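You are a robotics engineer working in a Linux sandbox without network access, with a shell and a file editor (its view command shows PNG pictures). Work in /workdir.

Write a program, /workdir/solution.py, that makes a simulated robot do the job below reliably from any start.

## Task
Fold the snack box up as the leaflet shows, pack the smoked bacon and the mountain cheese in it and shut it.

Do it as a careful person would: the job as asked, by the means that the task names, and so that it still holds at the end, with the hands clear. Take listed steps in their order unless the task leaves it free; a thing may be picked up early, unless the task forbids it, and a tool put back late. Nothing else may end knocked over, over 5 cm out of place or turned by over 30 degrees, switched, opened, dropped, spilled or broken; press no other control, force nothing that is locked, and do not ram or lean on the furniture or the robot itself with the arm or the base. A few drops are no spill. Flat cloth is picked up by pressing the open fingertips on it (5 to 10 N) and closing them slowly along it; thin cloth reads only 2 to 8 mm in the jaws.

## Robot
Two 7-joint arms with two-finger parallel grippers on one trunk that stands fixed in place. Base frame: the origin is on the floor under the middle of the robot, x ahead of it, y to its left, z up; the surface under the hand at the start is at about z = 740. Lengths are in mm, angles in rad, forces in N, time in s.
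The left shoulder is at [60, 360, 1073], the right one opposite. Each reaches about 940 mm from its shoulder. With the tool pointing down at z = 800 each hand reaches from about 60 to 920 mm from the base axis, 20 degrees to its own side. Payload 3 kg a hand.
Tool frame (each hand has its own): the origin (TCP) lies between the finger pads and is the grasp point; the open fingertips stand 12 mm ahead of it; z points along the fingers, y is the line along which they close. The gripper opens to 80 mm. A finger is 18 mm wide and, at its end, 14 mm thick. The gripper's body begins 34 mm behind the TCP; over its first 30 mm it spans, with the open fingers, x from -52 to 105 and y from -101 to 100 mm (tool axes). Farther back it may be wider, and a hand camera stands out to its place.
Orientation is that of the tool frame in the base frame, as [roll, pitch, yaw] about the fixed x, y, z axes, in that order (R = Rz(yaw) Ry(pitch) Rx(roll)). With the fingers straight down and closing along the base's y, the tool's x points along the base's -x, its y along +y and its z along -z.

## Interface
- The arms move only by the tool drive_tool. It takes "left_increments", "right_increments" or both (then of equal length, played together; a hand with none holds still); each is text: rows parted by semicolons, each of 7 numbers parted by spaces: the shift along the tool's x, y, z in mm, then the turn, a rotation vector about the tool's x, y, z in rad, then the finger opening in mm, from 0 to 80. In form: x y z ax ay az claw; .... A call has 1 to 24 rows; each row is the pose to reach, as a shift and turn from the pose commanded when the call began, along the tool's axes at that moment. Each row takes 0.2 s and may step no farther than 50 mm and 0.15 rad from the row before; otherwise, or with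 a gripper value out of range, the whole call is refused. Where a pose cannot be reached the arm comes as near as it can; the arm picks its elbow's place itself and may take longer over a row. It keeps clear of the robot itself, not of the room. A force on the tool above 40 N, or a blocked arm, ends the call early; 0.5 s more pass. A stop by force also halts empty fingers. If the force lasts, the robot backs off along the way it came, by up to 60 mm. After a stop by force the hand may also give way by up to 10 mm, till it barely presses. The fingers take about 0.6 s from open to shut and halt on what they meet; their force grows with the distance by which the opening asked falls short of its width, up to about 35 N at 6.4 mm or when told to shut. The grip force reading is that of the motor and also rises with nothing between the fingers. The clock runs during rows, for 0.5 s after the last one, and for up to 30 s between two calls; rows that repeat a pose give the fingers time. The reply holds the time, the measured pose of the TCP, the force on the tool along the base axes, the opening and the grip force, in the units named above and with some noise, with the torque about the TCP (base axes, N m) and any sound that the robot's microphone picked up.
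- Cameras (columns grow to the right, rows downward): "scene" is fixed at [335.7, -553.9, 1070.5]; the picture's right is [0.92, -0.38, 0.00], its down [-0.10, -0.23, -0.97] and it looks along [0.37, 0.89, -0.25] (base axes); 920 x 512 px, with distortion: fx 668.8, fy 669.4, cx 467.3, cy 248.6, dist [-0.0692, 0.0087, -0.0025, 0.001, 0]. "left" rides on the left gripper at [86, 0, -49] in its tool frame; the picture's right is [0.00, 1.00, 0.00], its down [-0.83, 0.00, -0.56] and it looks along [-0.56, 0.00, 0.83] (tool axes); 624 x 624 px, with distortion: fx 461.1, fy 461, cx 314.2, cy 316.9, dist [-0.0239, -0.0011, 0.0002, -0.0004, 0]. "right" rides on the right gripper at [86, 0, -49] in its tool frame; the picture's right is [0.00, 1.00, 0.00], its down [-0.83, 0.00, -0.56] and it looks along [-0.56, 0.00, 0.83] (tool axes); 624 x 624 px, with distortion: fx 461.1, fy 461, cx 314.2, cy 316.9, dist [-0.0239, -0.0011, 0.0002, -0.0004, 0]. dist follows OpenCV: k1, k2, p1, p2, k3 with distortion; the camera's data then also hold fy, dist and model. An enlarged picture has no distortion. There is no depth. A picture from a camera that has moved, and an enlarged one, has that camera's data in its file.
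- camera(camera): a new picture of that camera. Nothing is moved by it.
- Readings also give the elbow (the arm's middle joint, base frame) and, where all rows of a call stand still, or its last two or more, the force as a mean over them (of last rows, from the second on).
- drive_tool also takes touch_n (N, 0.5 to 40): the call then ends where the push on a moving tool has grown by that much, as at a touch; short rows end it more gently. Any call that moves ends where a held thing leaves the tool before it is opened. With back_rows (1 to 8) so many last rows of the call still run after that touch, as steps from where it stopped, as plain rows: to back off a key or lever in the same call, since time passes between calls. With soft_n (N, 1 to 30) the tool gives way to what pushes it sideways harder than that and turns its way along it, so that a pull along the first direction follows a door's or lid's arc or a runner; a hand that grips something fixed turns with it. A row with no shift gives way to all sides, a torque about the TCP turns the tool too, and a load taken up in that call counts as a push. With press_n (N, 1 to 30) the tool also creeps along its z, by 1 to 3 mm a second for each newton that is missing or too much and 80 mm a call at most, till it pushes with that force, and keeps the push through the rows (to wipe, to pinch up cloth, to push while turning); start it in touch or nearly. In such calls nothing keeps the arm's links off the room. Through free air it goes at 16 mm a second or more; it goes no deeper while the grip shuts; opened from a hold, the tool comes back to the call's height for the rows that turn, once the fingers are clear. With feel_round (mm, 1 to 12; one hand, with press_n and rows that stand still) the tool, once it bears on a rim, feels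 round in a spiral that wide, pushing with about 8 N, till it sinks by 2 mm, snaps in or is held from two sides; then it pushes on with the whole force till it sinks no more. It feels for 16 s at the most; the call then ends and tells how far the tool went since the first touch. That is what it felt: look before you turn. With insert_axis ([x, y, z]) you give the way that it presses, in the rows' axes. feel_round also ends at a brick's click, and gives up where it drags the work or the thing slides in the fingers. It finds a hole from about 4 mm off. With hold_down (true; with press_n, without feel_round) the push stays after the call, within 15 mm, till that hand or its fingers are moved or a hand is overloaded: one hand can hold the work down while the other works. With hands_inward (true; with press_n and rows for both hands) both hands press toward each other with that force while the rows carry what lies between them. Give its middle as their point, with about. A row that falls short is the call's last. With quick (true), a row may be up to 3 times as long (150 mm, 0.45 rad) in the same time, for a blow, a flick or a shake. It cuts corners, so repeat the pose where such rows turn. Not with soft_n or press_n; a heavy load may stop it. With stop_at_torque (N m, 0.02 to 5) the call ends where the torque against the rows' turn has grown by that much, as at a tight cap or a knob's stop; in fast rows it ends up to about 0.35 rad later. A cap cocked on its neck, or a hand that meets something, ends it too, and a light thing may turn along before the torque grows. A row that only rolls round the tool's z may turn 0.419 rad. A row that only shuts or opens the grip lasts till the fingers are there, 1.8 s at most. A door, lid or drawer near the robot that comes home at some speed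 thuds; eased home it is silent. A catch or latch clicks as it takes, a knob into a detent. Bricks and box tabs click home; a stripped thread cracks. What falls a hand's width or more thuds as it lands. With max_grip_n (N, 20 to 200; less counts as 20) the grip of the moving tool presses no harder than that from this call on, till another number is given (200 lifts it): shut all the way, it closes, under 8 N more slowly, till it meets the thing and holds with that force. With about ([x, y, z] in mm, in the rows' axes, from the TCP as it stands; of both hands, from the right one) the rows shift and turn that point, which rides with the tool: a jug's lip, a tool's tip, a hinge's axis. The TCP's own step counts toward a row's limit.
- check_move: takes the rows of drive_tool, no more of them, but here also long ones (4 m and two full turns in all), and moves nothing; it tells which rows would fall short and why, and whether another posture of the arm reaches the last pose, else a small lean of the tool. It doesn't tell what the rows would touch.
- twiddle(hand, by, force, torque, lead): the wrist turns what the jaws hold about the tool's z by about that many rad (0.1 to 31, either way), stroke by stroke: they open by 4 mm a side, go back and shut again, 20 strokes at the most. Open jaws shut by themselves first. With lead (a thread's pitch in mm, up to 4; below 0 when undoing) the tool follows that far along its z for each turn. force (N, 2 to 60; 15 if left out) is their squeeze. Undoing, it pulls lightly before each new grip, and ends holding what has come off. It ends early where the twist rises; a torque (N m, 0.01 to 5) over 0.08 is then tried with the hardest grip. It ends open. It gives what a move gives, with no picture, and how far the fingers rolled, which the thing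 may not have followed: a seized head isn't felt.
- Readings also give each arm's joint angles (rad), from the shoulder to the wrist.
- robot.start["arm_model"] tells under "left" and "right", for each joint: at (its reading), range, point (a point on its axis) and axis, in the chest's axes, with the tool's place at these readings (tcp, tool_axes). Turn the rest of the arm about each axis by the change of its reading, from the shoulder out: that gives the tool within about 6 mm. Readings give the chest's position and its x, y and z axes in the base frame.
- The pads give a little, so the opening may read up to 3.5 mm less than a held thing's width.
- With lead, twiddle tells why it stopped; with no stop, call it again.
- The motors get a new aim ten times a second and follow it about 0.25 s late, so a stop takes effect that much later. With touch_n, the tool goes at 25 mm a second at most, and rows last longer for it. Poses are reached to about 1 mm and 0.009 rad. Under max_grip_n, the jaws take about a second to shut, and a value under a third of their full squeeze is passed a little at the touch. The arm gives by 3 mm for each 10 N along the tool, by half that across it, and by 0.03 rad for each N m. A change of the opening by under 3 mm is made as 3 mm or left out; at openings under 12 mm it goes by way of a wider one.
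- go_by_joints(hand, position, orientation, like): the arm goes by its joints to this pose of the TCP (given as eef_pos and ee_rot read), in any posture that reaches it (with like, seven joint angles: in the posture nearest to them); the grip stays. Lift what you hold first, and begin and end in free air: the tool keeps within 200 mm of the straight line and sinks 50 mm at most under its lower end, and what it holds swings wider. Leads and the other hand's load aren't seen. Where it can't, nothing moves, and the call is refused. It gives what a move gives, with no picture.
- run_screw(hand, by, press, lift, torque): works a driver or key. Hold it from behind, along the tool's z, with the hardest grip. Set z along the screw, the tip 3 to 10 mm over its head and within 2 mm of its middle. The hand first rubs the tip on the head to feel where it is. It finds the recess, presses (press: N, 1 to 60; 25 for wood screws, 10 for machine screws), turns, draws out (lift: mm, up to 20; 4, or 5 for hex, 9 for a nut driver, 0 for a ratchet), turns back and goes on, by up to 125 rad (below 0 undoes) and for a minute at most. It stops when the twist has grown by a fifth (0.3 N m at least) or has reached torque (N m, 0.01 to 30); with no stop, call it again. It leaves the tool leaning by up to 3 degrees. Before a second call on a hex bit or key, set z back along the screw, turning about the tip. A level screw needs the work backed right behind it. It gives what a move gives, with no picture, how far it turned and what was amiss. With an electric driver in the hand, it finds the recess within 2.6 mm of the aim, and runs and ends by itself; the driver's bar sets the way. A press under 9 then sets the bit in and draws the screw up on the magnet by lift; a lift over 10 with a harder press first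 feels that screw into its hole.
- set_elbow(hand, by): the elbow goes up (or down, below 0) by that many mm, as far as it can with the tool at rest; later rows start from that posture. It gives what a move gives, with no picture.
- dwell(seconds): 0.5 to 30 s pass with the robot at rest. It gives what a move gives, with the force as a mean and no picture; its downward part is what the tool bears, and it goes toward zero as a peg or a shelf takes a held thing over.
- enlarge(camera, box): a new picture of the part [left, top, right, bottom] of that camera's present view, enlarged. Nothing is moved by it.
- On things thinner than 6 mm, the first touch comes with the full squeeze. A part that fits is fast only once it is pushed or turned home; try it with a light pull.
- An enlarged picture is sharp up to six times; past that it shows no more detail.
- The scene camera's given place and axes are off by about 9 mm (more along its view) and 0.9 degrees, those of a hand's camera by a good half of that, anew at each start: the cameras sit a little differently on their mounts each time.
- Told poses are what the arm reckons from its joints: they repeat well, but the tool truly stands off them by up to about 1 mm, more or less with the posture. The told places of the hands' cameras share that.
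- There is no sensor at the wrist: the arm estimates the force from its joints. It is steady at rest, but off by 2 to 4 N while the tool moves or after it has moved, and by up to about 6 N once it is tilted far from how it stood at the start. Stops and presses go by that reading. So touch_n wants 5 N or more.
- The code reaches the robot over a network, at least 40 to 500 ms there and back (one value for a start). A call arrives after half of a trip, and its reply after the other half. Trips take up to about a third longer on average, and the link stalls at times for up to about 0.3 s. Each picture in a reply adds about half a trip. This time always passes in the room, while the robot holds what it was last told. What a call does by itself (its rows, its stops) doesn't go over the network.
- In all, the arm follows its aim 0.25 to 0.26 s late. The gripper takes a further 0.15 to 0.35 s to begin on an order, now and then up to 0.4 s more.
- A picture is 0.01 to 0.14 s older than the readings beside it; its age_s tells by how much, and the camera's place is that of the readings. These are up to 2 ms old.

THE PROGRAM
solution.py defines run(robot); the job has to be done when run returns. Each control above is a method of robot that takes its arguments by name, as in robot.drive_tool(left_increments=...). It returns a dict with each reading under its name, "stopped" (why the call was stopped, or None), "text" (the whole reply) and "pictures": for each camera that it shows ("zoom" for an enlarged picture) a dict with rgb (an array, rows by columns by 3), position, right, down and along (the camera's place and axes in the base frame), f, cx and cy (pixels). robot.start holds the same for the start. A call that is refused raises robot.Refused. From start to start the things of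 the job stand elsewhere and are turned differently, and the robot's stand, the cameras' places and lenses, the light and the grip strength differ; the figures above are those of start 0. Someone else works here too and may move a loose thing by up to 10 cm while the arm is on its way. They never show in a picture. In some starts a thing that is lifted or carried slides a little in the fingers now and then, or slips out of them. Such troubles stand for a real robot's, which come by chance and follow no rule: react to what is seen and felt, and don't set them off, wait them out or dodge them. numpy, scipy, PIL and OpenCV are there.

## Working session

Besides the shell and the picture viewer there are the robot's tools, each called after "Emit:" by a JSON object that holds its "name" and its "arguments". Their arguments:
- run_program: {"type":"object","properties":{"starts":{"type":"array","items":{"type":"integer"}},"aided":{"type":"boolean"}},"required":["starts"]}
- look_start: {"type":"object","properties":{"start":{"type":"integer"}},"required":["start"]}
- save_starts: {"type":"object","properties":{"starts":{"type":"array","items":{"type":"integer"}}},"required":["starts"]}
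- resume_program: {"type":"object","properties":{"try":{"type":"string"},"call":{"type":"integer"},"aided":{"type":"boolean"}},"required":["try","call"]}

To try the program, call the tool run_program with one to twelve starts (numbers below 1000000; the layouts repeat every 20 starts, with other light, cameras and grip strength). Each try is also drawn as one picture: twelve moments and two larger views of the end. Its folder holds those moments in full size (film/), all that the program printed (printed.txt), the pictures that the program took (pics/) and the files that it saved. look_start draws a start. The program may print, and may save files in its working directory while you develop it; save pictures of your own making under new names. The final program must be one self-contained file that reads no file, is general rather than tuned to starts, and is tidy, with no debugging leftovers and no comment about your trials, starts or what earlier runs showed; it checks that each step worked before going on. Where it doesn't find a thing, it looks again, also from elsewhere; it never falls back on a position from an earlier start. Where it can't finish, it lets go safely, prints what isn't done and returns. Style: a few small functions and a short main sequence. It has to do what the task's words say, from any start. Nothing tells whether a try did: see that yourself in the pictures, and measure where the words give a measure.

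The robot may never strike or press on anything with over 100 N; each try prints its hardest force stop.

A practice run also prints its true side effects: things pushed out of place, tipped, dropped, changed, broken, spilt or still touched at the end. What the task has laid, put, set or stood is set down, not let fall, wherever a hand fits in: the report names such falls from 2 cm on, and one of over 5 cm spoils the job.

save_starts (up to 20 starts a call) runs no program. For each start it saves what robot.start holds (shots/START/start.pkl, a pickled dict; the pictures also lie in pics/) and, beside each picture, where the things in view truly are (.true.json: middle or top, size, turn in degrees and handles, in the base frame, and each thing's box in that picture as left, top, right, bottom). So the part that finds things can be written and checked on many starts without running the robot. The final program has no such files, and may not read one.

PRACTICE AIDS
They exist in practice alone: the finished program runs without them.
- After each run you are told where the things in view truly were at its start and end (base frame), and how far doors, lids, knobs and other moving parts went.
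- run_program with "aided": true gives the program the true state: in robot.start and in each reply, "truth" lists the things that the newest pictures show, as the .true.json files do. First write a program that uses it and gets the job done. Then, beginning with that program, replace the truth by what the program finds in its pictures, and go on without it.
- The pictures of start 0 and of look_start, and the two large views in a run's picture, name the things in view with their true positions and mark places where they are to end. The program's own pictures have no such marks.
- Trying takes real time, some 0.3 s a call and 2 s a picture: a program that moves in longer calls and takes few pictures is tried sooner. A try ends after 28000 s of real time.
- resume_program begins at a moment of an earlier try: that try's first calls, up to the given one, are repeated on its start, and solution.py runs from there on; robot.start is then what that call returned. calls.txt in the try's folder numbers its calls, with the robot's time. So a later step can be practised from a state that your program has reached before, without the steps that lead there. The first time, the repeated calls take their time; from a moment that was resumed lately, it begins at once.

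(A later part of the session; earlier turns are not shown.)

```bash
cd /workdir; for f in dev/lib.py dev/lib2.py dev/lib3.py dev/lib4.py dev/lib5.py; do echo "#### $f"; cat $f; done
```

```text
#### dev/lib.py
import numpy as np, cv2
from scipy.spatial.transform import Rotation as Rot, Slerp
np.set_printoptions(precision=1, suppress=True, linewidth=200)
A = np.array
def unit(v): v=A(v,float); return v/np.linalg.norm(v)
def rot(axis,deg): return Rot.from_rotvec(unit(axis)*np.radians(deg)).as_matrix()
def pose(p,R):
    T=np.eye(4); T[:3,:3]=R; T[:3,3]=p; return T
def axes(z,y):
    z=unit(z); y=A(y,float); y=unit(y-z*(y@z)); return np.c_[np.cross(y,z),y,z]
def inv(T): return np.linalg.inv(T)
def at(T,p): return A(p,float)@T[:3,:3].T+T[:3,3]
def between(T0,T1,s):
    w=Rot.from_matrix(T0[:3,:3].T@T1[:3,:3]).as_rotvec()
    return pose(T0[:3,3]*(1-s)+T1[:3,3]*s, T0[:3,:3]@Rot.from_rotvec(w*s).as_matrix())
def gap(T0,T1):
    return np.linalg.norm(T0[:3,3]-T1[:3,3]), Rot.from_matrix(T0[:3,:3].T@T1[:3,:3]).magnitude()
class Rig:
    def __init__(s,robot):
        s.robot=robot; s.r=robot.start; s.cmd={}; s.grip={}
        for h in ('left','right'): s.cmd[h]=s.meas(h); s.grip[h]=min(80.,max(0.,s.r[h+'_grip_width']))
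    def meas(s,h): return pose(s.r[h+'_eef_pos'],Rot.from_euler('xyz',s.r[h+'_ee_rot']).as_matrix())
    def force(s,h): return A(s.r[h+'_contact_force'])
    def sync(s,h): s.cmd[h]=s.meas(h)
    def rows(s,h,way,step,turn):
        out=[]; T=s.cmd[h]; g=s.grip[h]
        for w in way:
            T1,g1=w if isinstance(w,tuple) else (w,g)
            if T1 is None: T1=T
            d,a=gap(T,T1); n=max(1,int(np.ceil(max(d/step,a/turn)-1e-6)))
            out+=[(between(T,T1,(k+1)/n),g+(g1-g)*(k+1)/n) for k in range(n)]
            T,g=T1,g1
        return out
    def check(s,**kw):
        args={}
        for h,way in kw.items():
            Ti=inv(s.cmd[h]); args[h+'_increments']='; '.join(' '.join('%.4f'%v for v in [*(Ti@T)[:3,3],*Rot.from_matrix((Ti@T)[:3,:3]).as_rotvec(),s.grip[h]]) for T in way)
        return s.robot.check_move(**args)
    def move(s,step=40,turn=.14,verbose=True,**kw):
        R={h:s.rows(h,kw.pop(h),step,turn) for h in ('left','right') if h in kw}
        n=max(map(len,R.values()))
        for r in R.values(): r+=[r[-1]]*(n-len(r))
        for k in range(0,n,24):
            args={}
            for h,r in R.items():
                Ti=inv(s.cmd[h]); t=[]
                for T,g in r[k:k+24]:
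                    D=Ti@T; t.append(' '.join('%.4f'%v for v in [*D[:3,3],*Rot.from_matrix(D[:3,:3]).as_rotvec(),g]))
                args[h+'_increments']='; '.join(t)
            s.r=s.robot.drive_tool(**args,**kw)
            for h,r in R.items(): s.cmd[h],s.grip[h]=r[k:k+24][-1]
            if verbose:
                for h in R:
                    d,a=gap(s.cmd[h],s.meas(h))
                    print('  t%.1f %s err'%(s.r['t'],h[0]),s.meas(h)[:3,3]-s.cmd[h][:3,3],'%.3f F'%a,s.force(h),'w',s.r[h+'_grip_width'],(s.r['stopped'] or '')[:60])
            odd=[l for l in s.r['text'].split('\n') if not l.startswith(('t:','left_','right_','chest','left joints allow','right joints allow','stopped','stops so far'))]
            if odd: print('  !!',odd)
            if any('out of reach' in l or 'short' in l for l in odd): print('q',s.r['left_joint angles'],s.r['right_joint angles']); raise SystemExit
            if s.r['stopped']:
                for h in R: s.sync(h)
                return False
        return True
def truth(r): return {t['name'].replace('snack box ',''):t for t in r.get('truth',[])}
def box_from_truth(T):
    b=T['snack box']; y=np.radians(b['yaw'])
    return pose([b['centre'][0],b['centre'][1],740],rot([0,0,1],b['yaw']))
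def angles(r): return {n:t['now'] for n,t in truth(r).items() if 'now' in t}
QUIET=False
#### dev/lib2.py
def box_from_truth(T):
    b=T['snack box']; yaw=b['yaw']
    P=[];Q=[]
    for n,q in (('left side',(-91.5,0)),('right side',(91.5,0)),('front wall',(0,-96.5)),('back wall',(0,96.5))):
        if n in T: P.append(T[n]['pivot'][:2]); Q.append(q)
    P.append(b['centre'][:2]); Q.append((0,0))
    if 'lid' in T and abs(T['back wall']['now'] if 'back wall' in T else 9)<5: P.append(T['lid']['pivot'][:2]); Q.append((0,144.5))
    if 'lid' in T and abs(T['lid']['now'])<5 and abs(T['back wall']['now'] if 'back wall' in T else 9)<5: P.append(T['lid']['centre'][:2]); Q.append((0,236.3))
    P=A(P,float);Q=A(Q,float)
    if len(P)>=3:
        p=P-P.mean(0);q=Q-Q.mean(0); y=np.degrees(np.arctan2((q[:,0]*p[:,1]-q[:,1]*p[:,0]).sum(),(p*q).sum()))
        yaw=np.clip(y,yaw-.5,yaw+.5)
    R=rot([0,0,1],yaw); c=(P-Q@R[:2,:2].T).mean(0)
    return pose([c[0],c[1],740],R)
DOWN=A([0,0,-1.])
def hand(x,lean=0,toward=None):
    """x: where the camera side points (2d); the wrist leans by lean degrees toward `toward`"""
    x=unit([x[0],x[1],0]); R=np.c_[x,np.cross(DOWN,x),DOWN]
    if lean: R=rot(np.cross([0,0,1],[toward[0],toward[1],0]),lean)@R
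    return R
def corners(w): return A([[x,y,12] for x in (-9,9) for y in (-w/2-14,w/2+14)])
def low(p,R,w=0):
    """pose with the tip's middle over p[:2] and its lowest corner at height p[2]"""
    c=corners(w)@R.T; return pose(A([p[0],p[1],p[2]])-A([c[:,0].mean(),c[:,1].mean(),c[:,2].min()]),R)
def lead(p,R,d,w=0):
    """pose whose tip edge that leads along d is at p"""
    c=corners(w)@R.T; k=np.argsort(-(c@A([d[0],d[1],0])))[:2]; return pose(A(p,float)-c[k].mean(0),R)
class X:
    def __init__(s,robot):
        s.robot=robot; s.g=Rig(robot); s.T={}; s.B=None; s.st('start')
    def st(s,tag,pic=None,fix=False):
        g=s.g
        if pic: g.r={**g.r,**s.robot.camera(camera=pic)}
        T=truth(g.r); B=s.B
        if 'snack box' in T: B=box_from_truth(T)
        if fix or s.B is None: s.B=B
        s.T.update(T)
        b=T.get('snack box',{})
        print('%5.0f'%g.r.get('t',0),tag,' '.join('%s=%d'%(''.join(w[0] for w in k.split()),round(v)) for k,v in sorted(angles(g.r).items()) if abs(v)>1.5 and not (QUIET and ('ear' in k or 'side' in k or k in ('front wall','wall top','inner wall')))),B[:2,3] if B is not None else '',b.get('yaw'),'tilt',b.get('tilt'),g.force('left'),g.force('right'))
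    def ang(s,n): return s.T[n]['now']
    def go(s,verbose=False,**kw):
        for h in ('left','right'):
            if h in kw: kw[h]=[(None if w[0] is None else s.B@w[0],w[1]) if isinstance(w,tuple) else None if w is None else s.B@w for w in kw[h]]
        ok=s.g.move(verbose=verbose,**kw)
        if not ok: print('   STOP',s.g.r['stopped'].replace('the force on the tool passed its limit','').replace('(the readings are from after the stop)','')[:70])
        return ok
    def now(s,h): return inv(s.B)@s.g.cmd[h]
    def up(s,h,dz):
        T=s.now(h).copy(); T[2,3]+=dz; return T
def shifted(T,d):
    T=T.copy(); T[:3,3]+=d; return T
def drag(x,G,vl=200,vr=-60):
    RH=hand([0,1],25,[0,-1]); RL=hand([-1,0],15,[0,1])
    H=lambda z: low([0,vr,z],RH,0); L=lambda z: low([0,vl,z],RL,0)
    B0=x.B.copy()
    x.go(right=[(H(100),0),H(12)],left=[(L(100),0),L(12)])
    x.go(right=[H(-4)],left=[L(-4)],step=4); x.st('press')
    n=int(max(np.linalg.norm(at(G,p)-at(B0,p)) for p in ([0,vl,0],[0,vr,0]))/6)+1
    S=[inv(B0)@between(B0,G,(k+1)/n) for k in range(n)]
    x.go(right=[s@H(-4) for s in S],left=[s@L(-4) for s in S]); x.st('dragged')
    x.go(right=[x.up('right',30)],left=[x.up('left',30)],step=10); x.st('up',fix=True)

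def tip(R,p,d,w=0):
    """fingertips reach p along the level direction d, their lowest corner is at p's height and abreast of p"""
    c=corners(w)@R.T; d=unit([d[0],d[1],0]); t=A([-d[1],d[0],0]); k=np.exp(-(c[:,2]-c[:,2].min())/1.5)
    return pose(A(p,float)-d*(c@d).max()-t*(k@(c@t)/k.sum())-A([0,0,c[:,2].min()]),R)
SIDE={'left':1,'right':-1}
def flank(h,roll): s=SIDE[h]; return hand([s,0],roll,[0,s])
def hold(x,h,R,p,w=0,deep=10):
    H=lambda z: tip(R,[p[0],p[1],z],[1,0],w) if w==0 else low([p[0],p[1],z],R,w)
    T=x.now(h); top=max(T[2,3],H(75)[2,3])
    x.go(**{h:[(shifted(T,[0,0,top-T[2,3]]),x.g.grip[h]),(shifted(H(75),[0,0,top-H(75)[2,3]]),w),H(12)]})
    x.go(**{h:[H(3-deep)]},step=4); x.st('hold')
def lift(x,h,R,hinge,out,depth,z0,pre,top=58):
    hinge=A([*hinge,0.]); out=A([*out,0.]); Z=A([0,0,1.])
    P=lambda r,z: tip(R,hinge+out*r+Z*z,-out)
    x.go(**{h:[(P(depth+6,70),0),P(depth+4,10)]})
    x.go(**{h:[P(depth+4,z0)]},step=4)
    x.go(**{h:[P(depth-pre,z0)]},step=4); x.st('pushed')
    ts=np.radians(np.arange(4,top+1,4*48/depth))
    x.go(**{h:[P(depth*np.cos(t)-pre,depth*np.sin(t)+z0) for t in ts]}); x.st('lifted')
    x.go(**{h:[P(depth+6,depth*.55)]},step=8); x.st('free')
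def pair(x,half,depth,v,a0,top=143,hold=0):
    def Q(h,a):
        t=np.radians(a); roll=np.interp(a,[20,90],[10,20]); s=SIDE[h]
        if a<=90: r,z=depth*np.cos(t)+1.5*np.sin(t)-3*np.sin(t),max(3,depth*np.sin(t)-12)
        else: r,z=(depth-11)*np.cos(t)+1.5*np.sin(t)-3*np.sin(t),1.5+(depth-13)*np.sin(t)+1.5*np.cos(t)
        return tip(flank(h,roll),[s*(half+r),v,z],[-s,0])
    both=lambda f: {h:f(h) for h in SIDE}
    S=lambda h,z: shifted(Q(h,a0),[SIDE[h]*12,0,z])
    x.go(**both(lambda h:[x.up(h,max(0,S(h,60)[2,3]-x.now(h)[2,3])),(S(h,60),0),S(h,0)]))
    for rng in (np.arange(a0,91,6),list(np.arange(96,top,6))+[top,top]):
        x.go(**both(lambda h:[Q(h,a) for a in rng]),step=10); x.st('to %d'%rng[-1])
    if hold: x.g.r=x.robot.dwell(seconds=hold); x.st('held')
    x.go(**both(lambda h:[Q(h,a) for a in np.arange(top,60,-10)])); x.st('rest')
    x.go(**both(lambda h:[x.up(h,70)]))
def ear(x,h,su,sv,R,top=145,z=27):
    hinge=A([su*91.5,sv*93.1,z]); c=corners(0)@R.T
    def P(a,off=0):
        t=np.radians(a); e=A([-su*np.sin(t),sv*np.cos(t),0]); n=A([su*np.cos(t),sv*np.sin(t),0]); m=c.mean(0)
        p=hinge+38*e+n*(1.5+off+((m-c)@n).max())
        return pose(p-A([m[0],m[1],c[:,2].min()]),R)
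    x.go(**{h:[(shifted(P(-20,10),[0,0,50]),0),P(-20,10)]})
    x.go(**{h:[P(a) for a in list(np.arange(-10,top,10))+[top,top]]}); x.st('ear top')
    x.go(**{h:[P(a) for a in np.arange(top,top-80,-15)]+[shifted(P(top-75),[0,0,50])]}); x.st('ear rest')
#### dev/lib3.py
LP=hand([0,-1],25,[0,1]); RP=hand([0,1],35,[0,-1]); ST={'left':LP,'right':RP}
def hop(x,h,T,w,z=75):
    """rise, travel, and come down over T"""
    N=x.now(h); lowest=lambda P,w:(at(P,corners(w))[:,2]).min()
    up=max(0,z-lowest(N,x.g.grip[h])); dn=max(0,z-lowest(T,w))
    return [shifted(N,[0,0,up]),(shifted(T,[0,0,dn]),w),T]
def hold(x,h,R,p,w=70,deep=8,**other):
    H=lambda z: low([p[0],p[1],z],R,w)
    x.go(**{h:hop(x,h,H(12),w)},**other)
    x.go(**{h:[H(3-deep)]},step=4); x.st('hold')
def bend(x,h,R,hinge,out,depth,z0,pre,top,a0=0,wait=0):
    hinge=A([*hinge,0.]); out=A([*out,0.]); Z=A([0,0,1.])
    P=lambda r,z: tip(R,hinge+out*r+Z*z,-out)
    def Q(a):
        t=np.radians(a); p=np.interp(a,[25,60],[pre,3])
        if a<=90: return P(depth*np.cos(t)+1.5*np.sin(t)-p,np.clip(depth*np.sin(t)+z0,min(1,z0+5),depth-12))
        return P((depth-11)*np.cos(t)+1.5*np.sin(t)-3*np.sin(t),1.5+(depth-13.5)*np.sin(t)-1.5*np.cos(t)+3*np.cos(t))
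    x.go(**{h:hop(x,h,P(depth+4,10),0)})
    x.go(**{h:[P(depth+4,z0),P(depth-pre,z0)]},step=4); x.st('pushed')
    if z0>-3:
        x.go(**{h:[Q(a) for a in np.arange(4,29,4*48/depth)]}); x.st('first')
        x.go(**{h:[P(depth+3,15),P(depth+3,1),P(depth-pre,1)]},step=5); x.st('again')
        z0=-4
    x.go(**{h:[Q(a) for a in np.arange(4,91,4*48/depth)]}); x.st('lifted')
    x.go(**{h:[Q(a) for a in list(np.arange(96,top,6))+[top,top]]}); x.st('top')
    if wait: x.g.r=x.robot.dwell(seconds=wait); x.st('held')
    x.go(**{h:[Q(a) for a in np.arange(top,top-75,-10)]}); x.st('rest')
def joints(x):
    print('   q',A(x.g.r['left_joint angles']).round(2).tolist(),A(x.g.r['right_joint angles']).round(2).tolist(),x.g.r['left_elbow'],x.g.r['right_elbow'])
LV=hand([-1,0],10,[1,0]); RD=hand([-1,0],12,[0,-1]); LD=hand([-1,0],8,[0,1])
def ear(x,h,su,sv,R,side,top=145,z=27,wait=0):
    hinge=A([su*(91.5+(z+5)/np.tan(np.radians(side))),sv*93.1,z]); c=corners(0)@R.T
    def P(a,off=0):
        t=np.radians(a); e=A([-su*np.sin(t),sv*np.cos(t),0]); n=A([su*np.cos(t),sv*np.sin(t),0]); m=c.mean(0)
        p=hinge+36*e+n*(1.5+off+((m-c)@n).max())
        return pose(p-A([m[0],m[1],c[:,2].min()]),R)
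    x.go(**{h:hop(x,h,P(0,12),0)})
    x.go(**{h:[P(a) for a in np.arange(0,91,10)]}); x.st('ear 90')
    x.go(**{h:[P(a) for a in list(np.arange(100,top,10))+[top,top]]}); x.st('ear top')
    if wait: x.g.r=x.robot.dwell(seconds=wait); x.st('held')
    x.go(**{h:[P(a) for a in np.arange(top,top-80,-15)]+[shifted(P(top-75),[0,0,50])]}); x.st('ear rest')
def chain(a,b,c):
    """hinge of the inner wall (out, z) and its slope"""
    t=np.radians([a,a+b]); return A([48.1*np.cos(t[0])+6.9*np.cos(t[1]),1.5+48.1*np.sin(t[0])+6.9*np.sin(t[1])]),a+b+c
def finger(R,p,w,low=False):
    """pose with the +v finger's lower corner (inner one if low) at p"""
    s=np.sign(R[1,1]); return pose(A(p,float)-R@A([0,s*(w/2+(0 if low else 14)),12]),R)
def roll(r): return hand([-1,0],r,[0,-1])
def front_lift(x,u=0,edge=46.5):
    def P(r,z,ro=0): return tip(roll(ro),[u,-96.5-r,z-28*np.sin(np.radians(ro))],[0,1])
    def Q(a,b=None,lap=3):
        b=np.interp(a,[0,8,20,45,92],[0,10,17,24,32]) if b is None else b
        h,s=chain(a,b,.9*b); t=np.radians(s); ro=np.interp(s,[50,110],[0,25]); pre=np.interp(a,[0,20],[7,4])
        if s<=90: return P(h[0]+edge*np.cos(t)-pre,max(-1 if lap<5 else 3,h[1]+edge*np.sin(t)-lap),ro)
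        r=edge-lap
        return finger(roll(ro),[u,-96.5-(h[0]+r*np.cos(t)+(1.5-pre)*np.sin(t)),h[1]+r*np.sin(t)-(1.5-pre)*np.cos(t)],0)
    d=55+edge
    x.go(right=hop(x,'right',P(d+5,10),0))
    x.go(right=[P(d+5,-1),Q(0,lap=2.5)],step=4); x.st('pushed')
    x.go(right=[Q(a,lap=2.5) for a in np.arange(1,21,1.5)]); x.st('first')
    x.go(right=[P(d+5,30),P(d+5,4)],step=8); x.st('again')
    for rng in (np.arange(4,31,2),np.arange(33,61,3),np.arange(64,93,4)):
        x.go(right=[Q(a,lap=12) for a in rng],step=8); x.st('a %d'%rng[-1])
def straddle(s,ro,slack,u=0,r=33,pre=3):
    """rear finger on the inner wall (slope s), front finger slack mm outside the front wall"""
    h,_=chain(90,min(90,max(60,s-100)),0); t=np.radians(s); R=roll(ro)
    e=A([0,-np.cos(t),np.sin(t)]); n=A([0,-np.sin(t),-np.cos(t)]); y=R[:,1]*np.sign(R[1,1])
    p=A([u,-96.5-h[0],h[1]])+e*r+n*(1.5-pre)
    mid=p+n*7*abs(y@n); inner=mid-7*y
    w=(inner[1]+98+slack)/y[1]
    return pose(inner-y*w/2-R[:,2]*12,R),w
#### dev/lib4.py
Z=A([0,0,1.])
def dirn(a): return [np.cos(np.radians(a)),np.sin(np.radians(a))]
RN=hand([0,1],32,dirn(-140))
def corner(R,p,d,w=0):
    """pose whose leading lower fingertip corner is at p"""
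    c=corners(w)@R.T; k=np.exp((c@A([d[0],d[1],-.6]))/1.0); return pose(A(p,float)-k@c/k.sum(),R)
def bend2(x,h,R,hinge,out,depth,top,z0=-1,pre=10,wait=0):
    hinge=A([*hinge,0.]); out=A([*out,0.]); ramp=-(R[:,2]@out)/-R[2,2]
    P=lambda r,z: corner(R,hinge+out*r+Z*z,-out)
    def Q(a,lap,pre):
        t=np.radians(a); p=np.interp(a,[25,60],[pre,3]); lap=np.interp(a,[30,80],[lap,12])
        if a<=90: return P(depth*np.cos(t)+1.5*np.sin(t)-p-lap*min(ramp,1/np.tan(t+1e-3)),max(depth*np.sin(t)-lap,min(z0,1)))
        return P((depth-11)*np.cos(t)-1.5*np.sin(t),1.5+(depth-13.5)*np.sin(t)+1.5*np.cos(t))
    x.go(**{h:hop(x,h,P(depth+4,14),0)})
    x.go(**{h:[P(depth+4,z0),Q(0,-z0,pre)]},step=4); x.st('pushed')
    if z0>-3:
        x.go(**{h:[Q(a,1,pre) for a in np.arange(4,29,4*48/depth)]}); x.st('first')
        x.go(**{h:[P(depth+3,15),P(depth+3,1),P(depth-pre,1)]},step=5); x.st('again')
        z0=1
    x.go(**{h:[Q(a,max(5,-z0),pre) for a in np.arange(4,91,4*48/depth)]}); x.st('lifted')
    x.go(**{h:[Q(a,12,0) for a in list(np.arange(96,top,6))+[top,top]]}); x.st('top')
    if wait: x.g.r=x.robot.dwell(seconds=wait); x.st('held')
    x.go(**{h:[Q(a,12,0) for a in np.arange(top,top-75,-10)]}); x.st('rest')
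def front_again(x,u=0,w=50,edge=46.5):
    def Q(a,off=0):
        b=np.interp(a,[0,8,20,45,92],[0,10,17,24,32]); h,s=chain(a,b,.9*b); t=np.radians(s); ro=np.interp(s,[50,110],[0,25]); r=edge-12; pre=4-off
        return finger(roll(ro),[u,-96.5-(h[0]+r*np.cos(t)+(1.5-pre)*np.sin(t)),h[1]+r*np.sin(t)-(1.5-pre)*np.cos(t)],w)
    return Q
def straddle2(s,slack,u=0,r=30,pre=3):
    ro=np.interp(s,[160,205],[25,0])
    h,_=chain(90,np.interp(s,[150,200],[62,90]),0); t=np.radians(s); R=roll(ro)
    e=A([0,-np.cos(t),np.sin(t)]); n=A([0,-np.sin(t),-np.cos(t)]); y=R[:,1]*np.sign(R[1,1])
    inner=A([u,-96.5-h[0],h[1]])+e*r+n*(1.5-pre)
    w=(inner[1]+98+slack)/y[1]
    return pose(inner-y*w/2-R[:,2]*12,R),w
def hop(x,h,T,w,z=75):
    N=x.now(h); lowest=lambda P,w:(at(P,corners(w))[:,2]).min()
    up=max(0,z-lowest(N,x.g.grip[h])); dn=max(0,z-lowest(T,w))
    return [shifted(N,[0,0,up]),None,(shifted(T,[0,0,dn]),w),None,None,between(shifted(T,[0,0,dn]),T,.5),T]
def hold(x,h,R,p,w=80,deep=8):
    H=lambda z: low([p[0],p[1],z],R,w)
    d=at(inv(x.B),[60,360*SIDE[h],740])-[p[0],p[1],0]; d=unit(d)
    x.go(**{h:hop(x,h,H(12),w)})
    x.go(**{h:[H(4),shifted(H(3-deep),.35*deep*d)]},step=4); x.st('hold',fix=True)
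def ear(x,h,su,sv,R,side,top=145,z=27,wait=0):
    hinge=A([su*(91.5+(z+5)/np.tan(np.radians(side))),sv*93.1,z]); c=corners(0)@R.T
    def P(a,off=0):
        t=np.radians(a); e=A([-su*np.sin(t),sv*np.cos(t),0]); n=A([su*np.cos(t),sv*np.sin(t),0]); m=c.mean(0)
        p=hinge+36*e+n*(1.5+off+((m-c)@n).max())
        return pose(p-A([m[0],m[1],c[:,2].min()]),R)
    x.go(**{h:hop(x,h,P(0,22),0)})
    x.go(**{h:[P(a) for a in np.arange(0,91,10)]},step=8); x.st('ear 90')
    x.go(**{h:[P(a) for a in list(np.arange(100,top,10))+[top,top]]}); x.st('ear top')
    if wait: x.g.r=x.robot.dwell(seconds=wait)
    x.go(**{h:[P(a) for a in np.arange(top,top-80,-15)]+[None,shifted(P(top-75),[0,0,50])]}); x.st('ear rest',fix=True)
#### dev/lib5.py
LN=hand([0,-1],30,dirn(118))
def bend3(x,h,Rof,hinge,out,depth,top,z0=-1,pre=10,wait=0):
    hinge=A([*hinge,0.]); out=A([*out,0.])
    P=lambda r,z,a=0: corner(Rof(a),hinge+out*r+Z*z,-out)
    def Q(a,lap,pre):
        R=Rof(a); ramp=-(R[:,2]@out)/-R[2,2]
        t=np.radians(a); p=np.interp(a,[25,60],[pre,3]); lap=np.interp(a,[30,80],[lap,11])
        if a<=90: return P(depth*np.cos(t)+1.5*np.sin(t)-p-lap*min(ramp,1/np.tan(t+1e-3)),max(depth*np.sin(t)-lap,min(z0,1)),a)
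        return P((depth-10)*np.cos(t)-1.5*np.sin(t),1.5+(depth-12.5)*np.sin(t)+1.5*np.cos(t),a)
    x.go(**{h:hop(x,h,P(depth+4,14),0)})
    x.go(**{h:[P(depth+4,z0),Q(0,-z0,pre)]},step=4); x.st('pushed')
    if z0>-3:
        x.go(**{h:[Q(a,1,pre) for a in np.arange(4,29,4*48/depth)]}); x.st('first')
        x.go(**{h:[P(depth+3,15),P(depth+3,1),P(depth-pre,1)]},step=5); x.st('again')
        z0=1
    x.go(**{h:[Q(a,max(5,-z0),pre) for a in np.arange(4,91,4*48/depth)]}); x.st('lifted')
    x.go(**{h:[Q(a,12,0) for a in list(np.arange(96,top,6))+[top,top]]}); x.st('top')
    if wait: x.g.r=x.robot.dwell(seconds=wait); x.st('held')
    x.go(**{h:[Q(a,12,0) for a in np.arange(top,top-75,-10)]}); x.st('rest',fix=True)
def lean_y(a): return hand([-1,0],a,[0,1])
def on_lid(bw,lh,l,pre,le,u=0):
    b,e=np.radians([bw,bw+lh]); R=lean_y(le); t=A([0,np.cos(e),np.sin(e)]); n=A([0,np.sin(e),-np.cos(e)])
    h=A([u,96.5+48*np.cos(b),1.5+48*np.sin(b)]); lap=183-l; face=np.radians(90-le)
    if e<face: return corner(R,h+t*185+n*1.5-lap*A([0,np.cos(face),np.sin(face)])-pre*A([0,np.sin(face),-np.cos(face)]),[0,-1])
    T=corner(R,h+t*l+n*(1.5-pre),[0,-1]); c=at(T,corners(0))
    return shifted(T,n*(1.5-pre-((c-h)@n).min()))
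def knee(e): return (e*.75,e*.25) if e<48 else (min(90,e-12),e-min(90,e-12))
def raise_lid(x):
    x.go(right=hop(x,'right',low([0,-93,25],roll(0),36),36)); x.go(right=[(None,0),None,None],max_grip_n=25); x.st('pinch',fix=True)
    x.go(left=hop(x,'left',corner(lean_y(0),[0,337,12],[0,-1]),0))
    x.go(left=[corner(lean_y(0),[0,335,0],[0,-1]),on_lid(0,0,181.5,4,0)],step=4); x.st('pushed')
    x.go(left=[on_lid(*knee(e),181.5,3,0) for e in np.arange(2,37,2)]); x.st('first')
    x.go(left=[shifted(x.now('left'),[0,45,0]),corner(lean_y(25),[0,345,22],[0,-1])],step=15); x.st('off')
    e0=x.ang('back wall')+x.ang('lid')
    x.go(left=[on_lid(*knee(e),166,2,25) for e in np.arange(e0,60,4)],step=15); x.st('60')
    x.go(left=[on_lid(*knee(e),166,2,25) for e in np.arange(60,105,4)],step=15); x.st('104')
    x.go(left=[on_lid(*knee(e),166,2,25) for e in np.arange(100,35,-8)]+[shifted(on_lid(*knee(40),166,2,25),[0,60,10])]); x.st('rest')
    x.go(right=[(None,36),None,None,x.up('right',60)],step=15); x.st('raised',fix=True)
def pack(x,name,v):
    t=x.T[name]; c=at(inv(x.B),t['centre']); a=t['yaw']-np.degrees(np.arctan2(x.B[1,0],x.B[0,0]))
    a=(a-180+90)%180-90+180; print('food',c,a)
    G=low([c[0],c[1],11],hand(dirn(a)),72)
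    x.go(right=hop(x,'right',G,72,z=70)); x.go(right=[(None,0),None,None],max_grip_n=20); print(x.g.r['right_grip_width'],x.g.r['right_grip_force'])
    w=x.g.r['right_grip_width']; P=low([0,v,7],roll(0),0)
    x.go(right=hop(x,'right',P,0,z=75),step=25); x.go(right=[(None,w+10),None,None]); x.go(right=[x.up('right',70)],step=15); x.st('packed',fix=True)
    print(at(inv(x.B),x.T[name]['centre']),x.T[name]['yaw'])
def shut(x):
    S=corner(hand([0,1],55,[0,-1]),[0,-99,38],[0,1],80)
    x.go(right=hop(x,'right',shifted(S,[0,-12,0]),80,z=60)+[None,S]); x.st('stop')
    e0=x.ang('back wall')+x.ang('lid')
    x.go(left=[shifted(on_lid(*knee(e0),164,-25,25),[0,0,0])],step=20)
    x.go(left=[on_lid(*knee(e),164,2,25) for e in np.arange(e0,101,4)],step=15); x.st('100')
    for a,b in ((104,125),(128,141),(144,153),(156,161)):
        x.go(left=[on_lid(90,e-90,166,2,np.interp(e,[140,175],[25,8])) for e in np.arange(a,b,4)],step=15); x.st('e %d'%b)
    x.go(right=[shifted(S,[0,-60,0])])
    for a,b in ((162,167),(168,173),(174,179),(180,181)):
        x.go(left=[on_lid(90,e-90,166,2,np.interp(e,[140,175],[25,8])) for e in np.arange(a,b,2)],step=15); x.st('e %d'%b)
    x.go(left=[x.up('left',-5),None,None],step=2); x.st('press')
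    x.go(left=[x.up('left',80)],step=8); x.st('off')
    x.g.r=x.robot.dwell(seconds=10); x.st('later','left')
```

```bash
cd /workdir; for f in dev/e7.py dev/e8.py dev/e9.py dev/e10.py dev/e12.py dev/e13.py dev/e13b.py; do echo "#### $f"; cat $f; done; ls runs | tail -30
```

```text
#### dev/e7.py
def run(robot):
    x=X(robot)
    hold(x,'right',RP,(-55,-25),w=80,deep=7)
    bend(x,'left',LP,(91.5,25),(1,0),47.5,-1,10,154,wait=6)
    x.go(left=[x.up('left',50)],right=[x.up('right',70),tip(RP,[-150,-65,70],[1,0])]); x.st('far',fix=True)
    hold(x,'left',LV,(-10,50),w=80,deep=8)
    bend(x,'right',rot([0,-1,0],5)@RP,(-91.5,-65),(-1,0),47.5,-6,11,158,wait=6); joints(x)
    x.go(right=[shifted(x.up('right',50),[0,-80,0])]); x.go(left=[x.up('left',70)]); x.st('near',fix=True)
    hold(x,'right',RP,(0,-150),w=80,deep=6)
    ear(x,'left',-1,1,LD,88,148,wait=5)
    ear(x,'left',1,1,LD,88,148,wait=5)
    x.go(right=[x.up('right',70)],left=[x.up('left',20)]); x.st('back ears',fix=True)
    hold(x,'left',hand([-1,0],6,[1,0]),(0,132),w=80,deep=8); x.st('fix',fix=True)
    ear(x,'right',1,-1,RD,88,148,wait=5)
    ear(x,'right',-1,-1,RD,88,148,wait=5); x.st('fix',fix=True)
    front_lift(x)
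    for s,ro,sl in ((160,15,25),(180,15,25),(185,15,0),(200,12,0),(215,9,0),(230,6,0),(245,0,0),(260,0,0)):
        x.go(right=[straddle(s,ro,sl),None],step=5); x.st('s %d'%s); print(x.g.r['right_grip_width'],x.g.r['right_grip_force'])
    T,w=straddle(270,0,0)
    x.go(right=[(shifted(T,[0,1.5,0]),0),None,None,None]); x.st('shut'); print(x.g.r['right_grip_width'],x.g.r['right_grip_force'])
    x.go(right=[x.up('right',-4)],step=2); x.st('down')
    x.go(right=[(None,30),None,None,x.up('right',60)],step=10); x.st('off','right')
#### dev/e8.py
def run(robot):
    x=X(robot)
    hold(x,'left',LV,(-10,50),w=80,deep=8)
    bend2(x,'right',RN,(-91.5,-60),(-1,0),47.5,156,z0=-7,pre=8,wait=6); joints(x)
    x.go(right=[shifted(x.up('right',50),[0,-80,0])]); x.go(left=[x.up('left',70)]); x.st('near',fix=True)
    hold(x,'right',RP,(0,-150),w=80,deep=6)
    ear(x,'left',-1,1,LD,84,146,wait=4)
    ear(x,'left',1,1,LD,84,146,wait=4)
    x.go(right=[x.up('right',70)],left=[x.up('left',20)]); x.st('back ears',fix=True)
    hold(x,'left',hand([-1,0],6,[1,0]),(0,132),w=80,deep=8); x.st('fix',fix=True)
    ear(x,'right',1,-1,RD,84,146,wait=4)
    ear(x,'right',-1,-1,RD,84,146,wait=4); x.st('fix',fix=True)
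    front_lift(x)
    Q=front_again(x,w=0)
    x.go(right=[Q(a) for a in (80,65,50,35)]+[Q(30,10)],step=15); x.st('back')
    Q=front_again(x,w=52)
    x.go(right=[shifted(x.now('right'),[0,-5,0]),(shifted(Q(30,15),[0,0,0]),52),None,None],step=15); x.st('open')
    x.go(right=[Q(a) for a in np.arange(32,93,6)],step=8); x.st('up again')
    for s,sl in ((165,5),(180,3),(195,2),(210,1),(225,1),(240,1),(255,1)):
        x.go(right=[straddle2(s,sl),None],step=5); x.st('s %d'%s); print(x.g.r['right_grip_width'],x.g.r['right_grip_force'])
    T,w=straddle2(270,0)
    x.go(right=[(shifted(T,[0,1.5,0]),0),None,None,None],max_grip_n=20); x.st('shut'); print(x.g.r['right_grip_width'],x.g.r['right_grip_force'])
    x.go(right=[(None,30),None,None,x.up('right',60)],step=10); x.st('off','right')
#### dev/e9.py
def run(robot):
    x=X(robot)
    hold(x,'right',RP,(0,-150),w=80,deep=6)
    ear(x,'left',-1,1,LD,84,143,wait=4)
    ear(x,'left',1,1,LD,84,143,wait=4)
    x.go(right=[x.up('right',70)],left=[x.up('left',20)]); x.st('back ears',fix=True)
    hold(x,'left',hand([-1,0],6,[1,0]),(0,132),w=80,deep=8); x.st('fix',fix=True)
    ear(x,'right',1,-1,RD,84,143,wait=4)
    ear(x,'right',-1,-1,RD,84,143,wait=4); x.st('fix',fix=True)
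    front_lift(x)
    Q=front_again(x,w=0)
    x.go(right=[Q(a) for a in (80,65,50,35)]+[Q(30,10)],step=15); x.st('back')
    Q=front_again(x,w=52)
    x.go(right=[shifted(x.now('right'),[0,-5,0]),(shifted(Q(30,15),[0,0,0]),52),None,None],step=15); x.st('open')
    x.go(right=[Q(a) for a in np.arange(32,93,6)],step=8); x.st('up again')
    for s,sl in ((165,5),(180,3),(195,2),(210,1),(225,1),(240,1),(255,1)):
        x.go(right=[straddle2(s,sl),None],step=5); x.st('s %d'%s); print(x.g.r['right_grip_width'],x.g.r['right_grip_force'])
    T,w=straddle2(270,0)
    x.go(right=[(shifted(T,[0,1.5,0]),0),None,None,None],max_grip_n=20); x.st('shut'); print(x.g.r['right_grip_width'],x.g.r['right_grip_force'])
    x.go(right=[(None,30),None,None,x.up('right',60)],step=10); x.st('off','right')
#### dev/e10.py
def run(robot):
    x=X(robot)
    def rep(t):
        a=angles(x.g.r); print(t,[a.get(k) for k in ('front wall','wall top','inner wall')],'w',x.g.r['right_grip_width'],x.g.r['right_grip_force'],x.g.force('right'),(inv(x.B)@x.g.meas('right'))[:3,3])
    rep('start'); x.g.grip['right']=0
    x.go(right=[None,None,None],max_grip_n=20); rep('20')
    for k in range(6):
        x.go(right=[shifted(x.up('right',-3),[-.8,-.6,0]),None],step=2); rep('down')
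    x.go(right=[(None,30),None,None,x.up('right',70)],step=10); rep('off')
    x.go(left=[x.up('left',60)]); x.g.r=robot.dwell(seconds=5); x.st('look','right')
#### dev/e12.py
QUIET=True
def run(robot):
    x=X(robot)
    R=roll(0); P=lambda z,w=0: low([0,-93,z],R,w)
    x.go(right=[(P(70),0),None,None,P(58)],left=[x.up('left',30),low([-40,300,120],LP)],step=20)
    x.go(right=[P(52),shifted(P(38),[-4,-3,0]),None],step=3); x.st('press'); print(angles(x.g.r))
    x.go(right=[P(60),(None,36),None,None,P(30,36)],step=10); x.st('over')
    x.go(right=[(None,0),None,None],max_grip_n=20)
    G=inv(x.B)@pose([572,-26,740],np.eye(3))
    x.go(right=[G@P(30)],step=12); x.st('slid',fix=True)
    x.go(right=[(None,36),None,None,x.up('right',60)],step=15); x.st('slid',fix=True)
    hold(x,'right',RP,(-5,203),w=56,deep=8)
    bend3(x,'left',lambda a:LN,(-87,285),(-1,0),39,156,z0=-7,pre=7,wait=5)
    x.go(left=[x.up('left',40),shifted(x.up('left',40),[0,50,0]),low([130,330,80],LP)])
    bend3(x,'left',lambda a:LP,(87,275),(1,0),39,156,wait=5)
    bend3(x,'left',lambda a:hand([0,-1],np.interp(a,[30,90],[0,25]),[0,1]),(50,327.5),(0,1),40,165,wait=5)
    x.go(left=[x.up('left',60)]); x.go(right=[x.up('right',80)]); x.st('creased',fix=True)
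#### dev/e13.py
QUIET=True
def run(robot):
    x=X(robot); x.g.cmd['right']=x.g.cmd['right']
    bend3(x,'left',lambda a:lean_y(np.interp(a,[30,90],[0,22])),(50,327.5),(0,1),40,164,wait=5)
    x.go(left=[x.up('left',60),low([50,380,80],lean_y(0))]); x.go(right=[x.up('right',80)]); x.st('creased',fix=True)
    raise_lid(x)
    x.st('food','scene')
    pack(x,'smoked bacon',42); pack(x,'mountain cheese',-30)
    shut(x)
#### dev/e13b.py
QUIET=True
def run(robot):
    x=X(robot); P=lambda r,z: corner(lean_y(0),[50,327.5+r,z],[0,-1])
    x.go(left=hop(x,'left',P(44,14),0),verbose=True)
    for r,z in ((44,6),(44,3),(44,1),(44,-1),(41,-1),(38,-1),(35,-1),(32,-1)):
        if not x.go(left=[P(r,z),None],step=4,verbose=True): break
    x.st('p','left')
014_start6
015_start6
016_start6
017_start6
018_start6
019_start6
020_start6
021_start6
022_start6
023_start6
024_start6
025_start6
026_start6
027_start6
028_start6
029_start6
030_start6
031_start6
032_start6
033_start6
034_start6
035_start6
036_start6
037_start6
038_start6
039_start6
040_start6
041_start6
042_start6
043_start6
```

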